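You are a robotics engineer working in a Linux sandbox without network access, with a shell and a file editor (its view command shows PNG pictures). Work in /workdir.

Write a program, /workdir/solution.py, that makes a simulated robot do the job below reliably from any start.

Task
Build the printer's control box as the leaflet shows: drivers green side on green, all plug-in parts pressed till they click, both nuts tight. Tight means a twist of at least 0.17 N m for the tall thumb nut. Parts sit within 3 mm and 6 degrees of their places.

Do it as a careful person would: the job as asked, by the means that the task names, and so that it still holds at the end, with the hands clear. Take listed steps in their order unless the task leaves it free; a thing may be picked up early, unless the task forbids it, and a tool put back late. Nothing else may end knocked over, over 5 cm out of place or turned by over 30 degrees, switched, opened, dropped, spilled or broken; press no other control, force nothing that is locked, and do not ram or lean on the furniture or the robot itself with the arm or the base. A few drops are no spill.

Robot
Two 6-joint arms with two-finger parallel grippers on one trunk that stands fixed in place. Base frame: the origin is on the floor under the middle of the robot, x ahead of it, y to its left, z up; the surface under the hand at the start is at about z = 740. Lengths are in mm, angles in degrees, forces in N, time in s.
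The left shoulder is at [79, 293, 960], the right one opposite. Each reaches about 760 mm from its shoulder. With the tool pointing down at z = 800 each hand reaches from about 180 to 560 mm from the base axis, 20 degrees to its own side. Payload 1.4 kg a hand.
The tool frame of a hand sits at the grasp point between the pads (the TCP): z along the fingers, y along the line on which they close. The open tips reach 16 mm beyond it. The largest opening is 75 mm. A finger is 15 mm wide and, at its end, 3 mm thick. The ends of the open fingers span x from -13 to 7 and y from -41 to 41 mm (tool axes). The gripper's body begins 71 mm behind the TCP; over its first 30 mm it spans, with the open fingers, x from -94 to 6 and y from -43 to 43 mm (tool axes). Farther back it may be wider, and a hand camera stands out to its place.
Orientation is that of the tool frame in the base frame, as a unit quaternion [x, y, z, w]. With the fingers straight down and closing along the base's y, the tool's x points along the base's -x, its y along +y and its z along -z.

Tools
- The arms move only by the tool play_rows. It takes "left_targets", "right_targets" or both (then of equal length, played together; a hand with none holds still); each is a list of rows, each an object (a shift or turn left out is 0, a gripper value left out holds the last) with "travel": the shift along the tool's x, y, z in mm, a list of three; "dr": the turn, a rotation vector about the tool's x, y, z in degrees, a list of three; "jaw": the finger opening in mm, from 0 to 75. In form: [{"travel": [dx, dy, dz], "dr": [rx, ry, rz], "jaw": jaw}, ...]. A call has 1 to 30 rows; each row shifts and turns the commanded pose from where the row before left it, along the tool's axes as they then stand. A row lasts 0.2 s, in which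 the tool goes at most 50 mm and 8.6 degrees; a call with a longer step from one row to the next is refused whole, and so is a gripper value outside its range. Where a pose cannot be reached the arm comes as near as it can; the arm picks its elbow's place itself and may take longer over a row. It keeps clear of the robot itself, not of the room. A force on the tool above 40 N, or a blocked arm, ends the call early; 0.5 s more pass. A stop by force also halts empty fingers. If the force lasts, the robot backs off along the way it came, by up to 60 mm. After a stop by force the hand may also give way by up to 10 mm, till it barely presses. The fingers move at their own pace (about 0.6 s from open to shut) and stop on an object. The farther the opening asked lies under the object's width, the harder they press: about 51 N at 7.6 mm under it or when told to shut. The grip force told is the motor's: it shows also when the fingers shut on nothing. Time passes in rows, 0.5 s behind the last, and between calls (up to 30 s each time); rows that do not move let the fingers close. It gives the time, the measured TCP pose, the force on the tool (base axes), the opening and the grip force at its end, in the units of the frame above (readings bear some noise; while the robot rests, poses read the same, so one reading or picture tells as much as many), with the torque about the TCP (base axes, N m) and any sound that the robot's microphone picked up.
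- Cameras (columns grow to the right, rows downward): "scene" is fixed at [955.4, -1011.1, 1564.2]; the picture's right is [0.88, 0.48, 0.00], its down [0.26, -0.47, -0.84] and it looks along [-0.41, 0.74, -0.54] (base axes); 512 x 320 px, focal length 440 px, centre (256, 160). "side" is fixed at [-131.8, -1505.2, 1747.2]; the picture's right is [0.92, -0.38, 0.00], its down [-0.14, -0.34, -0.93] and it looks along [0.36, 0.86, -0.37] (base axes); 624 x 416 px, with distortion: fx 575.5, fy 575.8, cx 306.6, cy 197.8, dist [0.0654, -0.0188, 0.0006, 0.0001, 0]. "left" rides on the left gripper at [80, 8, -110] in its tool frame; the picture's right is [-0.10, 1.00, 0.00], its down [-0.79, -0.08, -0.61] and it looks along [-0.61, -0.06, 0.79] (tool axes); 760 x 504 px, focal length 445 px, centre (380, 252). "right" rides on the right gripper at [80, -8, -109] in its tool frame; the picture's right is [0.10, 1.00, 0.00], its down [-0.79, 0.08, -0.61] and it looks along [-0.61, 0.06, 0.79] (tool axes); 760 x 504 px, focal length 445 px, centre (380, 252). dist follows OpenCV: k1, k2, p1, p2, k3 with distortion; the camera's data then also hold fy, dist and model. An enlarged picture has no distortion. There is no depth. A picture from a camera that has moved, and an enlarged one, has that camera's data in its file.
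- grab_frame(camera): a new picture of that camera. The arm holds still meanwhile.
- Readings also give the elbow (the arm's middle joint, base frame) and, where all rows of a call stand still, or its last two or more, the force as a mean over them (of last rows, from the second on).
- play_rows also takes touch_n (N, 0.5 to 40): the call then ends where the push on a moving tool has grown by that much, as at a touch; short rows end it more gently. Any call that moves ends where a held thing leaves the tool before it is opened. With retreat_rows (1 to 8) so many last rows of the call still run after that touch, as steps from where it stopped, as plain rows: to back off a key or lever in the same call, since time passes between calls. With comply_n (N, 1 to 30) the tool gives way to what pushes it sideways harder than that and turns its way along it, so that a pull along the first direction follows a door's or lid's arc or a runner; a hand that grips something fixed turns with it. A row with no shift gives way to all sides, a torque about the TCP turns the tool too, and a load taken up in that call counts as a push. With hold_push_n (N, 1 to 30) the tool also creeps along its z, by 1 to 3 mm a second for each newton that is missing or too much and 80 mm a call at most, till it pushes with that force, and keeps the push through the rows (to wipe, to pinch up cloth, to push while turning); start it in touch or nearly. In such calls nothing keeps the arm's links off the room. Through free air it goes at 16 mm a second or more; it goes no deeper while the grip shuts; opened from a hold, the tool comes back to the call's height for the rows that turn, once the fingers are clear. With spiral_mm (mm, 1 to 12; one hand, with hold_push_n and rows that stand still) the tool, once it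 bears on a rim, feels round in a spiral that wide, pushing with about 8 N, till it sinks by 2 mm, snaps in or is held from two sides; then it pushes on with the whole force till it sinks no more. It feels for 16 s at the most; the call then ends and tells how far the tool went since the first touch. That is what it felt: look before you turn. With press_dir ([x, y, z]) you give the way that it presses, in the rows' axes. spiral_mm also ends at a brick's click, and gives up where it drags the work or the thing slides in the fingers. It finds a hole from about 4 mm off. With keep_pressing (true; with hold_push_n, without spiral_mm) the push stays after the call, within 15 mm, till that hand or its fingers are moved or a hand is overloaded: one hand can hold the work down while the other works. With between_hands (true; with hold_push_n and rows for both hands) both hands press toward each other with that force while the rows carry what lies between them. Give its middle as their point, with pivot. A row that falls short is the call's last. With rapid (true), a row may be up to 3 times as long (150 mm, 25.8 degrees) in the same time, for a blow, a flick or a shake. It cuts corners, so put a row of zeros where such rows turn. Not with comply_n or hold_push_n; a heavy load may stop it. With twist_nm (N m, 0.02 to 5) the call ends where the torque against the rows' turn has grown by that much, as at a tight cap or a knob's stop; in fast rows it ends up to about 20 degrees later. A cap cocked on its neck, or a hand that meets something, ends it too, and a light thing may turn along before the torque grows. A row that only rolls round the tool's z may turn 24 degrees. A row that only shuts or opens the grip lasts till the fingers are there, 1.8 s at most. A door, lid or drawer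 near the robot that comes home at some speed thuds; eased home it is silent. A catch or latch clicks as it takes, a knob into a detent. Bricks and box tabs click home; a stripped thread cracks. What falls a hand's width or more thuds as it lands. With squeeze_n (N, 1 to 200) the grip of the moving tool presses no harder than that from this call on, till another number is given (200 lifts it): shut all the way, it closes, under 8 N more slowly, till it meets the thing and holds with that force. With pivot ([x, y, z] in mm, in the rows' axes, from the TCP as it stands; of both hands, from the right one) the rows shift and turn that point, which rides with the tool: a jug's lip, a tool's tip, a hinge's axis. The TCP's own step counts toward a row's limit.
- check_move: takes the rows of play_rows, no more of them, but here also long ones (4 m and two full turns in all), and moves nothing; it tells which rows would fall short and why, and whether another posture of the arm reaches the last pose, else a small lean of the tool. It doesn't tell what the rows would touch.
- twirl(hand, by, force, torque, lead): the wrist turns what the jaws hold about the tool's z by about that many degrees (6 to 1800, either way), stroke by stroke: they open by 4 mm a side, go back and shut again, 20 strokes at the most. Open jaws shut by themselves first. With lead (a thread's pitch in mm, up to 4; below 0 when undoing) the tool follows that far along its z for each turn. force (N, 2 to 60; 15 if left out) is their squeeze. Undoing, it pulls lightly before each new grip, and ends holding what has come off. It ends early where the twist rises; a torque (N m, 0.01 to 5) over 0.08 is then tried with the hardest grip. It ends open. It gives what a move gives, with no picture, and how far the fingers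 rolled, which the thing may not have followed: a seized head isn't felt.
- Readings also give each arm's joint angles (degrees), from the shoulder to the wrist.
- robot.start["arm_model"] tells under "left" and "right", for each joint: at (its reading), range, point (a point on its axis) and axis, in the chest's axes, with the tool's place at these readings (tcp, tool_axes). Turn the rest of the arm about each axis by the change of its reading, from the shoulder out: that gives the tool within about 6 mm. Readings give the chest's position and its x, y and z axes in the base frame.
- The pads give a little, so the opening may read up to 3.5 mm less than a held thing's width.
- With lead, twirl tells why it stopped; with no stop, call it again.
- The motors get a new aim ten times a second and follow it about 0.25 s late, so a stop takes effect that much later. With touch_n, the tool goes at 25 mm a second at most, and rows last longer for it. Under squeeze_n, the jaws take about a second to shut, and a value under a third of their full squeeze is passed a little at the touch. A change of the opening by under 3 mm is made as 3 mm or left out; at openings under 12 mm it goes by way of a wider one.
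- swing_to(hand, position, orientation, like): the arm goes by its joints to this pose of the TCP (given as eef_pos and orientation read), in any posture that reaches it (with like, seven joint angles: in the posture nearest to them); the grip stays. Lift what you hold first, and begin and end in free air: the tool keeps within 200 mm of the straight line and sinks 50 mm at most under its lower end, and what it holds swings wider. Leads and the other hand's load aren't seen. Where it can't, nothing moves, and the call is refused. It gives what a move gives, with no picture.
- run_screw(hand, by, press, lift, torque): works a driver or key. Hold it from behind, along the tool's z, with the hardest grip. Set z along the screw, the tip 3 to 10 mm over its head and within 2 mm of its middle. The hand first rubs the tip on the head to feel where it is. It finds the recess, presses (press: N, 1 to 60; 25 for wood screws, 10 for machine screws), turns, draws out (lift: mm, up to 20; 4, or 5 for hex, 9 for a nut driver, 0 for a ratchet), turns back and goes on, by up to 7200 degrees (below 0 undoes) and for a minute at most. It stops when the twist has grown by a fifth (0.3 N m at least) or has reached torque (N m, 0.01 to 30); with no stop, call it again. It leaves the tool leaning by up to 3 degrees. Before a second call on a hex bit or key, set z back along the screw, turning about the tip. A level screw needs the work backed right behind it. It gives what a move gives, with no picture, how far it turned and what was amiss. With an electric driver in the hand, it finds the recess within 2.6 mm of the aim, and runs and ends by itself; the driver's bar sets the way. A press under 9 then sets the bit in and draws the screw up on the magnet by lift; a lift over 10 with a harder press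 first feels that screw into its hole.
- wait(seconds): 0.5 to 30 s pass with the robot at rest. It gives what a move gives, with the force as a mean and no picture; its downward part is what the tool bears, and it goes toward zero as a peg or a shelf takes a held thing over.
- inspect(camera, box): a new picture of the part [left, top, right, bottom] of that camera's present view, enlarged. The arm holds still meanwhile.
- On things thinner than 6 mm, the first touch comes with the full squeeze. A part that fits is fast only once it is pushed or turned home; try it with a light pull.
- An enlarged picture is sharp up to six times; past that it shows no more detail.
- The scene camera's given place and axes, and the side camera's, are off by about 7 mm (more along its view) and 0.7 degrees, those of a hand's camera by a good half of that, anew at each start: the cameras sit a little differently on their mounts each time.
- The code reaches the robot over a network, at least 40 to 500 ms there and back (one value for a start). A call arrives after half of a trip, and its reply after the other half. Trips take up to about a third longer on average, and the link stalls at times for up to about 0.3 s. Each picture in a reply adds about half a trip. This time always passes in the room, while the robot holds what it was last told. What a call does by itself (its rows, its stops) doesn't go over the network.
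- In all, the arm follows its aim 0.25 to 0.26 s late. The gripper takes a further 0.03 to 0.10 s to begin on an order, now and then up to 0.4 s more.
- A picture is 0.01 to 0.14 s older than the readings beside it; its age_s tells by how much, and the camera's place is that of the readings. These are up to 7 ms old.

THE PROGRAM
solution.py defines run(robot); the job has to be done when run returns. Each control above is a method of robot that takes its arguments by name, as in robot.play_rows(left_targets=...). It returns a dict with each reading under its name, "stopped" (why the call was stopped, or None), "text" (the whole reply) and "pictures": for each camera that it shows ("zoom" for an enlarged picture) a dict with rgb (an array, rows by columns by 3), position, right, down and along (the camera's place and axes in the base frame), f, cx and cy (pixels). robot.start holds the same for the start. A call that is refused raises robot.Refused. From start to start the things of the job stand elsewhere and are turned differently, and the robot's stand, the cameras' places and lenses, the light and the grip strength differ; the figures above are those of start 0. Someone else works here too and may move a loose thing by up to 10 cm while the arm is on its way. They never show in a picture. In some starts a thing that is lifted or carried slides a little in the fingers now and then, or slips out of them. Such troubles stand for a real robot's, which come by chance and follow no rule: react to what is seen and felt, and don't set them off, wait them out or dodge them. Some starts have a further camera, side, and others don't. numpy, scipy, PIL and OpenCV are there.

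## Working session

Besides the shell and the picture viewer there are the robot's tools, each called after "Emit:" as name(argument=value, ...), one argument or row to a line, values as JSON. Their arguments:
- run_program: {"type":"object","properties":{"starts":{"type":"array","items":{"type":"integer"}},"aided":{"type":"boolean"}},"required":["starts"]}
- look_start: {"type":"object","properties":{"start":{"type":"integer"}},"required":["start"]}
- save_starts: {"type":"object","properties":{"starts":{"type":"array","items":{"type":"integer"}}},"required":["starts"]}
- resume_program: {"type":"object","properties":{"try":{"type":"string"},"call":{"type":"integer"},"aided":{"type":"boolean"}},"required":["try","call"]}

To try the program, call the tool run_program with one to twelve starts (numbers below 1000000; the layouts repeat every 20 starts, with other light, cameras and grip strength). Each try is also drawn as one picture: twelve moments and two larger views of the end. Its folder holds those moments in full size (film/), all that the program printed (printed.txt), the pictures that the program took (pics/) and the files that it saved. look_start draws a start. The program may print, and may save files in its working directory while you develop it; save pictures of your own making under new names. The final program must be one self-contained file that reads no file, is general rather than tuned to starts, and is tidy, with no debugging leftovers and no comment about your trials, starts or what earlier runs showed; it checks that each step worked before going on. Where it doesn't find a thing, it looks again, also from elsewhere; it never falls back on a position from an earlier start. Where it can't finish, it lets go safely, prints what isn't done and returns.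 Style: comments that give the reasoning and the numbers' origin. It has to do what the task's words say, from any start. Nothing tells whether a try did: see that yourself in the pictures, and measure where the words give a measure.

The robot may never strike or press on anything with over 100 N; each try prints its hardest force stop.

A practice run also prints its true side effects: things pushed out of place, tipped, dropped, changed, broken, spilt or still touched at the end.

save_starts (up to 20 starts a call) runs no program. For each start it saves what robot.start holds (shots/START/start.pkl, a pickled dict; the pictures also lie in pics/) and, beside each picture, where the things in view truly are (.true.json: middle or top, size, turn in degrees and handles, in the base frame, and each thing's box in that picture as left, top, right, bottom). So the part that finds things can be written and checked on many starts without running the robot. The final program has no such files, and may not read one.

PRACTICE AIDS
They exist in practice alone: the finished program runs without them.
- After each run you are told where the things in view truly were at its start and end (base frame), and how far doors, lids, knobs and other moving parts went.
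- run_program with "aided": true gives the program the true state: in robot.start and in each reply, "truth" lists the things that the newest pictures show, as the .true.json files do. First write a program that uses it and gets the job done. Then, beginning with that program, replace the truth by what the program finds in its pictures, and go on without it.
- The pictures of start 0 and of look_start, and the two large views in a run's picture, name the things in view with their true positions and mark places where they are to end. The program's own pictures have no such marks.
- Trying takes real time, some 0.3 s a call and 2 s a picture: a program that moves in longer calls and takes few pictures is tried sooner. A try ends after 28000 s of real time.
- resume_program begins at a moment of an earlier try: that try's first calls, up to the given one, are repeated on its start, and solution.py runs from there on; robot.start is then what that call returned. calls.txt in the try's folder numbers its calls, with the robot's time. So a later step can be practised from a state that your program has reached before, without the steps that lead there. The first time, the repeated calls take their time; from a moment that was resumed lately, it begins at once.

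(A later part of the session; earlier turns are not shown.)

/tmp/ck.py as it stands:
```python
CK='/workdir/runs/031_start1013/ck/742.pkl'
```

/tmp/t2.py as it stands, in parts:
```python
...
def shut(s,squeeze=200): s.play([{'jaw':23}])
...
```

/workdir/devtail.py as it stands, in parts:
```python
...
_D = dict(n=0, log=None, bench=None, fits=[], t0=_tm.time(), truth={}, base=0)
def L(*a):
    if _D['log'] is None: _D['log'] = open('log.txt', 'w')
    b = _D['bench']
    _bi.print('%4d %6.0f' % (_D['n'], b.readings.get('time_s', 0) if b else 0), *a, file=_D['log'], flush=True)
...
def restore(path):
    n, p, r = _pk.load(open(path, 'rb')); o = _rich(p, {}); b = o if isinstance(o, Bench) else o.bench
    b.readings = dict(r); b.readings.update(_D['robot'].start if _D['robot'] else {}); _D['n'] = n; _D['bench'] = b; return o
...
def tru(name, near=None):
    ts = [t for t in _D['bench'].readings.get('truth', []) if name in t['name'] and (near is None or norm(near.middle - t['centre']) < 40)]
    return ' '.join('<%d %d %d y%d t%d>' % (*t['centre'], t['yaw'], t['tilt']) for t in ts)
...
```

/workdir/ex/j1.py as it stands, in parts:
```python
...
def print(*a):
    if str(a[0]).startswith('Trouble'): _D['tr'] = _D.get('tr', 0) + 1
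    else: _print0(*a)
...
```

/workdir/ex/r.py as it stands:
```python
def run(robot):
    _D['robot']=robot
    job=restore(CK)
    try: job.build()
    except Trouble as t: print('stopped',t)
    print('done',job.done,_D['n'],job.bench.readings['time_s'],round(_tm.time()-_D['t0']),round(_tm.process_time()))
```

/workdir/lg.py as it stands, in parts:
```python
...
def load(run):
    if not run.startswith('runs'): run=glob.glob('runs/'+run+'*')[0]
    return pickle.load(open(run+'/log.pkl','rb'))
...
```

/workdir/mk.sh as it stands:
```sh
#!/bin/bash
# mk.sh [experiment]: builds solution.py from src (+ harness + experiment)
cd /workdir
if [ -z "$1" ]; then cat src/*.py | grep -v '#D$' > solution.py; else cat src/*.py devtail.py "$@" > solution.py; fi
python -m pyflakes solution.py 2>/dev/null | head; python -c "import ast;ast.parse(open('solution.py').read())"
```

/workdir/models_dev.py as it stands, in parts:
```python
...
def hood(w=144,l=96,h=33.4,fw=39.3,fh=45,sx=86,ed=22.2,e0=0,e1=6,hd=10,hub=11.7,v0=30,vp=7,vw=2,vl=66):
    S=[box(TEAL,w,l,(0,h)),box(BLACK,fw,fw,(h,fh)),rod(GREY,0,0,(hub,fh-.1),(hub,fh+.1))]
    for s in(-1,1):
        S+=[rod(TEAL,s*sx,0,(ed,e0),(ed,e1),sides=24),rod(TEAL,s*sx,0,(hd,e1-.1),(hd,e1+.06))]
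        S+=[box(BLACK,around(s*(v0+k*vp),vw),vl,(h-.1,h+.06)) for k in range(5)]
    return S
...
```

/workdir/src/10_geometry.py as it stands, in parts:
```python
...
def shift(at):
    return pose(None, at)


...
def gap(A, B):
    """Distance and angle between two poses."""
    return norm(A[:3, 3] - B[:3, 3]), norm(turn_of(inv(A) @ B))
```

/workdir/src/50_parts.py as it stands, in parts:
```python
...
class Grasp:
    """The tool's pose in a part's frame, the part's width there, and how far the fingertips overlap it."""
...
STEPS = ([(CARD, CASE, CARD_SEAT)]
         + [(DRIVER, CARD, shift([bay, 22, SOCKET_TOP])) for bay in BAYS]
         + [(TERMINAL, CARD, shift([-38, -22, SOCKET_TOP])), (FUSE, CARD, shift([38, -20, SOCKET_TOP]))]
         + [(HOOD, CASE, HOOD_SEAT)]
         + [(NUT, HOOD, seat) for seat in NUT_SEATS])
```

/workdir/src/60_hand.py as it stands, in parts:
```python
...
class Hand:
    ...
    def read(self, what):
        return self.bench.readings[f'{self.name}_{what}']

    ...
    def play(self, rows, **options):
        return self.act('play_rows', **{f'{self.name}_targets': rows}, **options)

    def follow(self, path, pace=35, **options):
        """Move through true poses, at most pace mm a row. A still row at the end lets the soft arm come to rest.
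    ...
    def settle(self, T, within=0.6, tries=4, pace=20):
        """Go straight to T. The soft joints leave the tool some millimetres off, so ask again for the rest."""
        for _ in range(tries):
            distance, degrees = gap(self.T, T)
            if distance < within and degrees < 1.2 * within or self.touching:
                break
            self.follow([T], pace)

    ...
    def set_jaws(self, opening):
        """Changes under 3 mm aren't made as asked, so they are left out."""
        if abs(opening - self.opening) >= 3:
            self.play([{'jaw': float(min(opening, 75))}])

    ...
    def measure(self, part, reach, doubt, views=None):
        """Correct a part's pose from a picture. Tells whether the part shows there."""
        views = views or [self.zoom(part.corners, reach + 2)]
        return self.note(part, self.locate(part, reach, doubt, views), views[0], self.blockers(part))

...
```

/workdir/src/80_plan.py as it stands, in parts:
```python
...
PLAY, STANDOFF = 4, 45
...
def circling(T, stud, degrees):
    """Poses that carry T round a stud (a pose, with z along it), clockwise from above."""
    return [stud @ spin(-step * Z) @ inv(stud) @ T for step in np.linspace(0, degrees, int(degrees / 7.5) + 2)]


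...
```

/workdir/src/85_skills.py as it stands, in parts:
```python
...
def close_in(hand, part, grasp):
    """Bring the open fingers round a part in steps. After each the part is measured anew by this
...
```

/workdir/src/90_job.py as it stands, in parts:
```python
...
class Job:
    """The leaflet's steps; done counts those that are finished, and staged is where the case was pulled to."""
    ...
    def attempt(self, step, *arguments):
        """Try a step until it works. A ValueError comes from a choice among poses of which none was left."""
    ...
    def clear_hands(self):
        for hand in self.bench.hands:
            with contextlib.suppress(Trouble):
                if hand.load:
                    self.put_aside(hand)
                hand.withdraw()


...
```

```bash
cd /workdir && sed -n 100,249p src/50_parts.py
```

```text
        """How far the fingertips, with the tool at T, have passed what the part has at both pads,
        which are that wide apart. It is 0 if a pad has nothing within so many millimetres."""
        x, y, z = carry(inv(T), self.bulk.points).T
        pads = [(x < 7.5) & (x > z - 21.5) & (np.abs(side * y - width / 2) < within) for side in (1, -1)]
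        return TIP - max(z[pad].min(initial=TIP) for pad in pads)

    def pinched(self, grasp):
        """The grasp as the shut pads leave it: they centre the part and line it up."""
        T = grasp.T @ shift(12 * Z)
        axis = max((*np.eye(3), *-np.eye(3)), key=lambda axis: axis @ T[:3, 1])
        point = next(point for _, width, point, _, _ in self.grips if width == grasp.width)
        T = pose(align(T[:3, 1], axis) @ T[:3, :3], T[:3, 3] + axis * ((point - T[:3, 3]) @ axis))
        return grasp.at(T @ shift(-12 * Z))

    def grasps(self):
        """Each grip from all sides, 15 degrees apart, where the fingers touch nothing else of the part."""
        found = []
        for (axis, width, point, depth, cost), side, degrees in itertools.product(
                self.grips, (1, -1), range(0, 360, 15)):
            along = turn(axis * degrees) @ np.roll(axis, 1)
            T = pose(np.c_[np.cross(side * axis, along), side * axis, along], point) @ shift([-1, 0, depth - TIP])
            hand = gripper(width + 1)
            if min(self.bulk.clearance(carry(T, hand.skin + Z)).min(),
                   hand.clearance(carry(inv(T), self.bulk.points) - Z).min()) > 0:
                found.append(Grasp(T, width, depth, cost))
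        return found


def flip(axis, height=0):
    """Half a turn about an axis through (0, 0, height)."""
    return shift(height * Z) @ spin(180 * axis) @ shift(-height * Z)


# A driver's two rows of pins (2.54 mm pitch), the x of its four bays on the card, the card's holes,
# and the x of the case's studs.
ROWS = ((-6.35, GREEN), (6.35, BLACK))
BAYS = (-42, -14, 14, 42)
HOLES = list(itertools.product((-59, 59), (-35, 35)))
STUDS = (-86, 86)
# A grip of this cost or more shows the part too poorly for setting it in.
IN_PASSING = 14

# The small parts have their origin where they meet their socket's top.
DRIVER = Kind(
    'motor driver',
    [box(PURPLE, 15.45, 20.3, (2.46, 4.08)), box(BLUE, 12.95, 13.87, (4.1, 6.1))]
    + [box(BLUE, around(2.99 * k, 1), 13.87, (6.1, 16.9)) for k in range(-2, 3)]
    + [box(colour, around(x, 2.75), 20.3, z) for x, colour in ROWS for z in ((0, 2.46), (4.08, 4.64))]
    + [box(GOLD, around(x, 0.73), around(2.54 * (k - 3.5), 0.73), (-6.05, 0)) for x, _ in ROWS for k in range(8)],
    (BLUE, PURPLE), (40, 2000),
    [(X, 12.95, (0, 0, 12), 4, 0), (Y, 13.87, (0, 0, 12), 4, 0),
     (X, 15.45, (0, 0, 0), 4.5, 0), (Y, 20.3, (0, 0, 0), 4.5, 0)],
    foot=(6.35, 8.9, -6.05), entry=6.05, mimics=[flip(Z)], handed=True,
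    bulk=[box(BLUE, 12.95, 13.87, (4.1, 16.9)), box(PURPLE, 15.45, 20.3, (0, 4.6)), box(GOLD, 13.4, 18.5, (-6.05, 0))])

TERMINAL = Kind(
    'terminal block',
    [box(ORANGE, 21.8, 11.1, (0, 14.05), 0.65),
     (ORANGE, np.vstack([box(0, 20.35, 7.1, (-6.55, 0))[1], box(0, 19.3, 6.05, (-7.55, 0))[1][::2]]))]
    + [box(GREY, around(5.08 * (k - 1.5), 3.44), around(y, 0.2), around(5.53, 5.2))
       for k in range(4) for y in (-5.55, 5.55)]
    + [rod(GREY, 5.08 * (k - 1.5), 0, (3.4, 13.95), (3.4, 14.15), sides=12) for k in range(4)],
    (ORANGE,), (60, 1200),
    # Held by its long faces it shows end-on to the camera, which then can't tell well how it leans.
    [(X, 21.8, (0, 0, 9.5), 4, 0), (Y, 11.1, (0, 0, 9.5), 4, 3), (X, 21.8, (0, 0, 0), 4, 0), (Y, 11.1, (0, 0, 0), 4, 4),
     (Z, 21.6, (0, 0, 3.25), 4, IN_PASSING)],
    foot=(9.7, 3, -7.55), entry=7.55, twins=[flip(Z)], mimics=[flip(X, 3.25)],
    bulk=[box(ORANGE, 21.8, 11.1, (0, 14.05)), box(ORANGE, 20.35, 7.1, (-7.55, 0))])

FUSE = Kind(
    'fuse',
    [box(RED, 19, 5, (0, 12.4), 0.4)] + [box(GREY, around(x, 5.3), 0.7, (-6.55, 0)) for x in (-4.68, 4.68)],
    (RED,), (25, 700),
    [(X, 19, (0, 0, 8), 3, 0), (X, 19, (0, 0, 1), 3, 0), (Y, 5, (0, 0, 8.5), 3.5, IN_PASSING),
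     (Y, 5, (0, 0, 1), 3, IN_PASSING + 1), (Z, 18.95, (0, 0, 2.9), 3, IN_PASSING + 10)],
    foot=(7.3, 0, -6.55), entry=6.55, caught=0.4, twins=[flip(Z)], mimics=[flip(X, 6.2)],
    bulk=[box(RED, 19, 5, (0, 12.4)), box(GREY, 14.7, 0.7, (-6.55, 0))], least=0.22, sheen=[(GREY, GREEN)])

# The knob has ten lobes; every other one of them together make a convex solid.
KNOB = np.array([turn((lobe + a) * Z) @ [11.5 + 0.5 * np.cos(np.radians(10 * a)) - bevel, 0, z]
                 for lobe in range(0, 360, 72) for a in (-9, -4, 4, 9)
                 for bevel, z in ((0.5, 31), (0, 31.5), (0, 41), (1, 42))])
NUT = Kind(
    'thumb nut',
    [rod(GOLD, 0, 0, (13, 0), (14, 0.5), (14, 32), sides=24), (GREY, KNOB), (GREY, KNOB @ turn(36 * Z)),
     rod(BLACK, 0, 0, (7, -0.1), (7, 42.1))],
    (GOLD,), (60, 1000),
    [(axis, width, (0, 0, z), depth, 0)
     for axis in (X, Y) for width, z, depth in ((14, 7, 5), (14, 21, 5), (24, 36, 6))],
    entry=9, caught=1.3, twins=[spin(degrees * Z) for degrees in range(30, 360, 30)],
    mimics=[spin(12 * Z), spin(24 * Z)],
    bulk=[rod(GOLD, 0, 0, (14, 0), (14, 31), sides=12), rod(GREY, 0, 0, (24, 31), (24, 42), sides=12)],
    phases=(0, -12, 12), sheen=[(GOLD, OLIVE)])

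# The card has its origin on top of its board. A thin plate on each socket draws the socket's mouth.
SOCKETS = ([(colour, bay + x, 22, 4.2, 22, 2.5, 20.5) for bay in BAYS for x, colour in ROWS]
           + [(ORANGE, -38, -22, 24.2, 11.2, 22.2, 9.2), (BLACK, 38, -20, 21.3, 7.9, 16.7, 3.2)])
SOCKET_TOP = 8.5
CARD = Kind(
    'card',
    [box(GREEN, 128, 80, (-1.6, 0))]
    + [box(colour, around(x, w), around(y, d), (0, SOCKET_TOP - 0.06)) for colour, x, y, w, d, _, _ in SOCKETS]
    + [box(colour, around(x, w), around(y, d), (8.3, SOCKET_TOP)) for colour, x, y, _, _, w, d in SOCKETS]
    + [rod(GREY, bay, 22, (6.1, 4.9), (6.1, 5.2)) for bay in BAYS]
    + [box(BLACK, around(3.14 * k, 1.24), around(-12, 19.7), (0, 15.9)) for k in range(-3, 4)]
    + [rod(GREY, x, y, (4.4, -0.1), (4.4, 0.06), sides=12) for x, y in HOLES],
    (GREEN,), (2500, 20000),
    [(X, 20.1, (0, -12, 9), 4, 0), (Y, 19.7, (0, -12, 9), 4, 3)],
    foot=(59, 35, -1.6), entry=6,
    bulk=[box(GREEN, 128, 80, (-1.6, 0)), box(BLACK, 101, around(22, 22), (0, SOCKET_TOP)),
          box(BLACK, 20.1, around(-12, 19.7), (0, 15.9))]
    + [box(colour, around(x, w), around(y, d), (0, SOCKET_TOP)) for colour, x, y, w, d, _, _ in SOCKETS[-2:]],
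    lean=48, least=0.3, step=1.5, sheen=[(GREEN, GLARE)])

HOOD = Kind(
    'hood',
    [box(TEAL, 144, 96, (0, 34), 0.6), box(BLACK, 40, 40, (32, 46), 1.4), rod(GREY, 0, 0, (11.6, 45.9), (11.6, 46.1))]
    + [box(BLACK, around(side * x, 2), 60, (33.9, 34.1)) for side in (-1, 1) for x in range(34, 59, 6)]
    + [rod(TEAL, x, 0, (22, 0), (22, 6), sides=24) for x in STUDS],
    (TEAL,), (4000, 40000),
    [(axis, 40, (0, 0, z), 3, cost + more) for axis, cost in ((X, 0), (Y, 3)) for z, more in ((39, 0), (41.5, 1))],
    foot=(86, 0, 0), entry=15, caught=7.5, twins=[flip(Z)],
    bulk=[box(TEAL, 144, 96, (0, 34)), box(BLACK, 40, 40, (34, 45.5)), box(TEAL, 194, 22, (0, 6))],
    lean=48, least=0.36, step=2, upright=True, sheen=[(TEAL, GLARE)])

# The case has its origin on the table, and is known by its yellow bar.
RIM = 14
CASE = Kind(
    'case',
    [box(GREY, 144, 96, (2, 6)), box(GOLD, 60, (-57, -48), (2, 12), 0.4)]
    + [box(GREY, 144, (45 * s, 48 * s), (6, RIM)) for s in (-1, 1)]
    + [box(GREY, (69 * s, 72 * s), 90, (6, RIM)) for s in (-1, 1)]
    + [box(GREY, (72 * s, 98 * s), 24, (2, RIM)) for s in (-1, 1)]
    + [rod(UNKNOWN, x, 0, (6, RIM), (6, 28), (4, 29)) for x in STUDS]
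    + [rod(GREY, x, y, (8, 6), (8, 12)) for x, y in HOLES]
    + [rod(GOLD, x, y, (3.15, 12), (3.15, 16.5), (1.5, 18), sides=12) for x, y in HOLES],
    (GOLD,), (200, 1500),
    [(Y, 24, (x, 0, 9), 4, 0) for x in (-88, 88)],
    bulk=[box(BLACK, 144, (-57, 48), (0, RIM)), box(BLACK, 196, 24, (0, RIM))]
    + [box(GREY, around(x, 6), 6, (RIM, 29)) for x in STUDS],
    lean=48, least=0.38, step=1.5, upright=True)

# The leaflet's steps in their order: which part goes on which, and its seat there.
CARD_SEAT, HOOD_SEAT, NUT_SEATS = shift(13.6 * Z), shift(RIM * Z), [shift([x, 0, 6]) for x in STUDS]
STEPS = ([(CARD, CASE, CARD_SEAT)]
         + [(DRIVER, CARD, shift([bay, 22, SOCKET_TOP])) for bay in BAYS]
         + [(TERMINAL, CARD, shift([-38, -22, SOCKET_TOP])), (FUSE, CARD, shift([38, -20, SOCKET_TOP]))]
         + [(HOOD, CASE, HOOD_SEAT)]
         + [(NUT, HOOD, seat) for seat in NUT_SEATS])
```

```bash
cd /workdir && cat rs.sh ex/r1.py ex/r2.py; grep checkpoint runs/038_start509/log.txt | tail -12; grep checkpoint runs/038_start518/log.txt | tail -10; python3 -c "
import json,glob
f=sorted(glob.glob('shots/0/*.true.json')+glob.glob('shots/0/pics/*.true.json'))[0]
d=json.load(open(f)); print([t for t in (d if isinstance(d,list) else d.get('things',d)) if 'nut' in t['name'] or 'hood' in t['name']])"
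```

```text
#!/bin/bash
# rs.sh try call [experiment]: builds a solution that resumes from that checkpoint
cd /workdir; echo "CK='/workdir/runs/$1/ck/$2.pkl'" > /tmp/ck.py; ./mk.sh /tmp/ck.py ${3:-ex/r.py}
def run(robot):
    _D['robot'] = robot
    job = restore(CK); Job.TRIES = 4
    job.attempt(job.install, *STEPS[job.done])
    job.clear_hands()
def screw_down(hand, nut, hood, seat, grasp, stroke):
    opening = 40
    close_in(hand, hood, Grasp(grasp, opening - 2 * PLAY, 6))
    from_stud = shift(-(hood.T @ seat)[:3, 3]) @ hood.T @ grasp
    for k, stroke in enumerate([140] * 14 + [90, 140, 140]):
        hand.shut(14 if k < 15 else 200)
        start = hand.T
        if k < 15:
            hand.follow(circling(start, hood.T @ seat, stroke)[1:])
            L('stroke', '%.0f' % gap(start, hand.T)[1], tru('nut', nut), tru('case'))
        else:
            for T in circling(start, hood.T @ seat, stroke)[1:]:
                hand.follow([T]); hand.play([{}] * 3)
                F, Q = np.array(hand.read('contact_force')), np.array(hand.read('ft_torque'))
                R = hand.reading
                j6 = (Q + np.cross(0.044 * R[:3, 0], F)) @ R[:3, 2]
                L('step', '%.0f' % gap(start, hand.T)[1], 'F', F, 'Tq', Q * 100, 'j6 %.1f' % (j6 * 100), tru('nut', nut), tru('case'), hand.bench.heard[-30:])
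        hand.set_jaws(opening)
        back = circling(shift((hood.T @ seat)[:3, 3]) @ from_stud, hood.T @ seat, gap(start, hand.T)[1])[::-1]
        hand.follow([shift(14 * Z) @ T for T in [hand.T] + back])
        hand.measure(hood, 8, (4, 2))
        hand.settle(shift((hood.T @ seat)[:3, 3]) @ from_stud, 1.5, tries=3)
def run(robot):
    _D['robot'] = robot
    job = restore(CK); Job.TRIES = 1; job.bench.heard = ''
    try: job.attempt(job.install, *STEPS[job.done])
    except Trouble: pass
    job.clear_hands()
 711   1151 == checkpoint 711 done 7
 730   1179 == checkpoint 730 holding hood
 748   1214 == checkpoint 748 inserted hood
 753   1220 == checkpoint 753 done 8
 794   1289 == checkpoint 794 holding thumb nut
 821   1324 == checkpoint 821 inserted thumb nut
 826   1337 == checkpoint 826 started
 990   1669 == checkpoint 990 done 9
1006   1688 == checkpoint 1006 holding thumb nut
1021   1713 == checkpoint 1021 inserted thumb nut
1026   1724 == checkpoint 1026 started
1178   2050 == checkpoint 1178 done 10
 908   1657 == checkpoint 908 inserted hood
 913   1664 == checkpoint 913 done 8
 977   1776 == checkpoint 977 holding thumb nut
 994   1812 == checkpoint 994 inserted thumb nut
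 999   1826 == checkpoint 999 started
1167   2174 == checkpoint 1167 done 9
1210   2238 == checkpoint 1210 holding thumb nut
1236   2273 == checkpoint 1236 inserted thumb nut
1241   2284 == checkpoint 1241 started
1443   2669 == checkpoint 1443 done 10
[{'name': 'fan hood', 'centre': [494.0, 377.0, 768.0], 'size': [194.0, 96.0, 45.0], 'yaw': -105.0, 'tilt': 0, 'foot_top_z': [746.0, 791.0], 'box': [534, 143, 760, 292]}, {'name': 'tall thumb nut', 'centre': [506.0, 180.0, 754.0], 'size': [24.0, 24.0, 42.0], 'yaw': -73.0, 'tilt': 70, 'foot_top_z': [735.0, 772.0], 'box': [385, 217, 437, 244]}, {'name': 'tall thumb nut', 'centre': [353.0, 366.0, 756.0], 'size': [24.0, 24.0, 42.0], 'yaw': 106.0, 'tilt': 81, 'foot_top_z': [741.0, 771.0], 'box': [664, 14, 752, 68]}, {'name': 'fan hood board', 'centre': [439.0, 330.0, 743.0], 'size': [300.0, 190.0, 6.0], 'yaw': -90.0, 'tilt': 0, 'foot_top_z': [740.0, 746.0], 'box': [409, 14, 760, 248]}]
```

```bash
cd /workdir && for s in 500 504 508 512 519 502 509 511 514 516 518; do echo "== $s"; grep -E "sits (hood|card)|tighten" runs/038_start$s/log.txt | cut -c12-150; grep -E 'stroke' runs/038_start$s/log.txt | awk '{k=$0; sub(/.*> </,"<",k); a[NR]=k} END{print a[1],a[15],"|",a[NR-16],a[NR]}'; done
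```

```text
== 500
 sits card 0.8 0.3 [-0.5  0.4  0.4] [-0.   0.2 -0.1]
 sits hood 2.5 0.3 [ 1.8  0.2 -1.7] [-0.2 -0.2 -0.1]
 tighten 3.0520816751531017 right 140 0.0 [396.6 129.4 801.7] [-32.1 -34.2 -88.3]
 tighten 2.85860538130329 left 140 0.0 [370.7  -5.4 797.7] [ -2.6  46.9 -88.3]
<390 63 754 y60 t0> <380 54 754 y62 t0> | <378 58 754 y61 t0> <379 75 754 y60 t0>
== 504
 sits card 0.6 0.3 [-0.6  0.1  0.2] [ 0.3 -0.  -0. ]
 sits hood 0.6 0.5 [ 0.3 -0.3 -0.4] [-0.1 -0.  -0.5]
 tighten 4.093886205850587 right 140 11.999999999999988 [480.7 176.4 802.1] [-28.1 -37.6 -88.3]
 tighten 3.2092956158678883 left 140 0.0 [385.2  88.  798.4] [ 13.6  44.9 -88.3]
<417 156 755 y-136 t0> <412 148 754 y-142 t0> | <412 152 754 y-145 t0> <417 166 754 y-146 t0>
== 508
 sits card 0.4 0.1 [0.3 0.2 0.2] [ 0.1  0.  -0. ]
 sits hood 0.3 0.5 [-0.  -0.3  0. ] [-0.4 -0.1  0.3]
 tighten 2.8337854655248798 left 140 0.0 [397.6 101.9 800.7] [-18.5  43.1 -88.3]
 tighten 4.618649099031581 right 100 11.999999999999988 [389.8 237.2 803.7] [-18.5 -43.1 -88.3]
<384 160 754 y-86 t0> <382 171 754 y-87 t0> | <375 165 755 y-89 t0> <362 157 755 y-95 t0>
== 512
 sits card 0.8 0.2 [-0.6 -0.5  0.3] [-0.1  0.1  0. ]
 sits hood 0.9 0.3 [ 0.7 -0.4 -0.4] [-0.2 -0.1  0.1]
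 tighten 3.559274619965234 left 140 8.537736462515939e-07 [391.9 -22.1 802.2] [  2.6  46.9 -88.3]
 tighten 4.998820565795702 right 140 11.999999999999988 [351.2 110.9 800.5] [ 11.7 -32.1 -94. ]
<370 46 754 y139 t0> <370 56 754 y139 t0> | <371 56 754 y139 t0> <367 40 755 y130 t0>
== 519
 sits card 0.7 0.5 [-0.  -0.3  0.7] [-0.5  0.  -0. ]
 sits hood 0.8 0.2 [-0.1 -0.7 -0.4] [-0.2  0.  -0.1]
 tighten 4.462802566775549 right 140 11.999999999999988 [456.7 165.  801.1] [-28.1 -37.6 -88.3]
 tighten 3.675438695110212 left 140 0.0 [356.4  82.2 800.6] [ 13.6  44.9 -88.3]
<397 146 755 y36 t0> <392 135 754 y32 t0> | <392 137 754 y29 t0> <396 147 754 y28 t0>
== 502
 sits card 2.3 0.6 [0.4 0.8 2.1] [ 0.6  0.2 -0.1]
 sits hood 1.1 0.2 [-0.8 -0.2 -0.7] [ 0.2 -0.  -0. ]
 tighten 7.329555029036976 right 100 24.000000000000004 [376.4 209.1 798.5] [ -2.6 -46.9 -88.3]
 tighten 2.8501353986441 left 140 0.0 [374.2  74.2 798.5] [-18.5  43.1 -88.3]
<392 153 754 y104 t0> <391 143 754 y105 t0> | <390 140 755 y104 t0> <395 146 754 y102 t0>
== 509
 sits card 0.4 0.4 [-0.2  0.   0.3] [-0.   0.   0.3]
 sits hood 1.3 0.1 [-0.7  0.  -1. ] [ 0.1 -0.1 -0.1]
 tighten 3.1982826304732734 right 140 0.0 [396.1 110.  803.3] [-32.1 -34.2 -88.3]
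 tighten 2.8184811077751735 left 140 0.0 [329.8  -6.6 798.3] [ 13.6  44.9 -88.3]
<387 50 754 y-118 t0> <376 39 754 y-115 t0> | <376 38 754 y-117 t0> <383 35 754 y-119 t0>
== 511
 sits card 2.6 0.9 [-0.4 -1.3  2.2] [-0.8  0.1  0.3]
 sits card 1.0 0.4 [-0.6  0.6  0.5] [-0.4 -0.   0. ]
 sits hood 0.8 0.1 [-0.6 -0.  -0.5] [ 0.1 -0.  -0.1]
 tighten 2.902030091798297 right 140 0.0 [356.7  84.3 803.6] [ 13.6 -44.9 -88.3]
 tighten 2.7838012569482746 left 140 0.0 [403.5 -38.7 802.7] [-32.1  34.2 -88.3]
<384 29 754 y-53 t0> <389 18 754 y-53 t0> | <389 21 754 y-56 t0> <390 25 756 y-61 t2>
== 514
 sits card 0.6 0.1 [0.1 0.2 0.5] [-0.1  0.1 -0.1]
 sits hood 1.3 0.2 [-0.5 -0.6 -1.1] [-0.2  0.2 -0.1]
 tighten 2.912678332833763 left 140 0.0 [384.3 -37.7 797. ] [ -2.6  46.9 -88.3]
 tighten 2.9477463932557395 right 140 0.0 [392.7 105.5 802.7] [-32.1 -34.2 -88.3]
<382 29 754 y-121 t0> <382 45 754 y-121 t0> | <382 46 754 y-123 t0> <378 45 754 y-125 t0>
== 516
 sits card 0.8 0.3 [0.5 0.  0.6] [-0.1 -0.   0.2]
 sits hood 3.3 0.7 [-1.5  0.5 -2.9] [ 0.4  0.6 -0.3]
 tighten 2.8208030549347294 left 140 0.0 [395.9 -63.4 795.9] [ -2.6  46.9 -88.3]
 tighten 3.2121645837917914 right 140 0.0 [395.1  89.7 803.7] [-32.1 -34.2 -88.3]
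<391 4 754 y-120 t0> <393 17 754 y-120 t0> | <392 25 754 y-115 t0> <383 20 755 y-117 t0>
== 518
 sits card 0.5 0.2 [0.4 0.2 0.2] [-0.2  0.  -0.1]
 sits hood 1.7 0.3 [-0.8 -0.6 -1.4] [-0.2  0.1 -0. ]
 tighten 2.848187581283282 left 140 0.0 [398.6 143.6 799.3] [ -2.6  46.9 -88.3]
 tighten 8.119877782768935 right 100 24.000000000000004 [449.5 268.  803.8] [-13.6 -44.9 -88.3]
<403 203 754 y61 t0> <404 220 754 y62 t0> | <402 217 756 y59 t1> <394 217 759 y55 t4>
```

```bash
cd /workdir && cat > ex/r3.py <<'E'
SCRIPT = []
def screw_down(hand, nut, hood, seat, grasp, stroke):
    opening = 40
    close_in(hand, hood, Grasp(grasp, opening - 2 * PLAY, 6))
    from_stud = shift(-(hood.T @ seat)[:3, 3]) @ hood.T @ grasp
    def steps(way, limit):
        n = 0
        for T in way:
            hand.follow([T]); hand.play([{}] * 3); n += 1
            F, Q = np.array(hand.read('contact_force')), np.array(hand.read('ft_torque'))
            L('step', '%.0f' % gap(start, hand.T)[1], 'w', hand.opening, 'F', F, 'Tq', Q * 100, tru('nut', nut), tru('case'), tru('fan hood'), hand.bench.heard[-30:])
            if Q[2] > limit: break
        return n
    for what, value in SCRIPT:
        hand.shut(14 if what == 'light' else 200)
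        start = hand.T; stud = hood.T @ seat
        way = circling(start, stud, stroke)
        if what == 'light':
            hand.follow(circling(start, stud, value)[1:])
            L('stroke', '%.0f' % gap(start, hand.T)[1], tru('nut', nut), tru('case'))
        elif what == 'wind':
            steps(way[1:], value)
        elif what == 'windback':
            n = steps(way[1:], value); L('back'); steps(way[:n][::-1], 9)
        elif what == 'undo':
            hand.set_jaws(opening); hand.follow([shift(14 * Z) @ T for T in way]); hand.settle(way[-1], 1.5, tries=3); hand.shut(200); steps(way[::-1][1:], 9)
        hand.set_jaws(opening)
        back = circling(shift((hood.T @ seat)[:3, 3]) @ from_stud, hood.T @ seat, gap(start, hand.T)[1])[::-1]
        hand.follow([shift(14 * Z) @ T for T in [hand.T] + back])
        hand.measure(hood, 8, (4, 2))
        hand.settle(shift((hood.T @ seat)[:3, 3]) @ from_stud, 1.5, tries=3)
def run(robot):
    _D['robot'] = robot
    job = restore(CK); Job.TRIES = 1; job.bench.heard = ''
    for k, script in ((9, [('light', 140)] * 15 + [('windback', 0.45)]), (8, [('undo', 0)]), (9, [('wind', 0.38)]), (8, [('wind', 0.45)] + [('wind', 9)] * 2), (9, [('wind', 9)] * 2)):
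        SCRIPT[:] = script; L('PHASE', k, script[-1])
        try: job.attempt(job.install, *STEPS[k])
        except Trouble: pass
    job.clear_hands()
E
./rs.sh 038_start509 1026 ex/r3.py
```

```text
(no output)
```

Emit:
resume_program(
  try="038_start509",
  call=1026,
  aided=true,
)

```text
start 509: the program ran to its end; ended at 2637 s after 583 calls; force stops 0; side effects: none; picture: runs/039_start509/film.png
truly, at the start (base frame, mm): controller case middle [510.0, 50.0, 754.0], turned -90.0 degrees; controller card middle [507.0, -164.0, 758.0], turned 70.0 degrees; fan hood middle [356.0, 392.0, 768.0], turned 25.0 degrees; motor driver middle [385.0, -301.0, 757.0], turned 100.0 degrees; motor driver middle [424.0, -315.0, 758.0], turned -91.0 degrees; motor driver middle [485.0, -344.0, 758.0], turned 102.0 degrees; motor driver middle [341.0, -362.0, 757.0], turned -53.0 degrees; flat fuse middle [324.0, -72.0, 746.0], turned -130.0 degrees; terminal block middle [338.0, -292.0, 751.0], turned -105.0 degrees; tall thumb nut middle [320.0, 235.0, 754.0], turned -162.0 degrees; tall thumb nut middle [471.0, 260.0, 756.0], turned 81.0 degrees; circuit parts board middle [410.0, -230.0, 747.0], turned -90.0 degrees; fan hood board middle [418.0, 350.0, 743.0], turned -86.0 degrees; control box leaflet middle [733.0, 155.0, 873.0], turned -86.0 degrees
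truly, at the end (base frame, mm): controller case middle [364.0, 46.0, 754.0], turned -126.0 degrees; controller card middle [367.0, 44.0, 761.0], turned -126.0 degrees; fan hood middle [367.0, 44.0, 776.0], turned -126.0 degrees; motor driver middle [376.0, 19.0, 768.0], turned -126.0 degrees; motor driver middle [409.0, 65.0, 768.0], turned -125.0 degrees; motor driver middle [360.0, -3.0, 768.0], turned -126.0 degrees; motor driver middle [393.0, 42.0, 768.0], turned -126.0 degrees; flat fuse middle [329.0, 25.0, 765.0], turned -126.0 degrees; terminal block middle [371.0, 87.0, 765.0], turned -125.0 degrees; tall thumb nut middle [418.0, 113.0, 781.0], turned -52.0 degrees; tall thumb nut middle [317.0, -26.0, 781.0], turned 16.0 degrees; fan hood board middle [412.0, 347.0, 743.0], turned -86.0 degrees; circuit parts board middle [411.0, -237.0, 747.0], turned -90.0 degrees; orange t-shirt middle [611.0, -522.0, 776.0], its own corners (two of the hem, then the upper outer ends) [[615.0, -601.0, 745.0], [607.0, -529.0, 745.0], [709.0, -473.0, 745.0], [534.0, -577.0, 745.0]], the middle of its top edge [633.0, -438.0, 749.0], 21% lying open; laundry bin middle [620.0, -525.0, 782.0], turned 0.0 degrees
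Trouble: the right hand was stopped: stopped in row 3 (right hand): the held thing left the tool; the commanded pose is now the measured one
```

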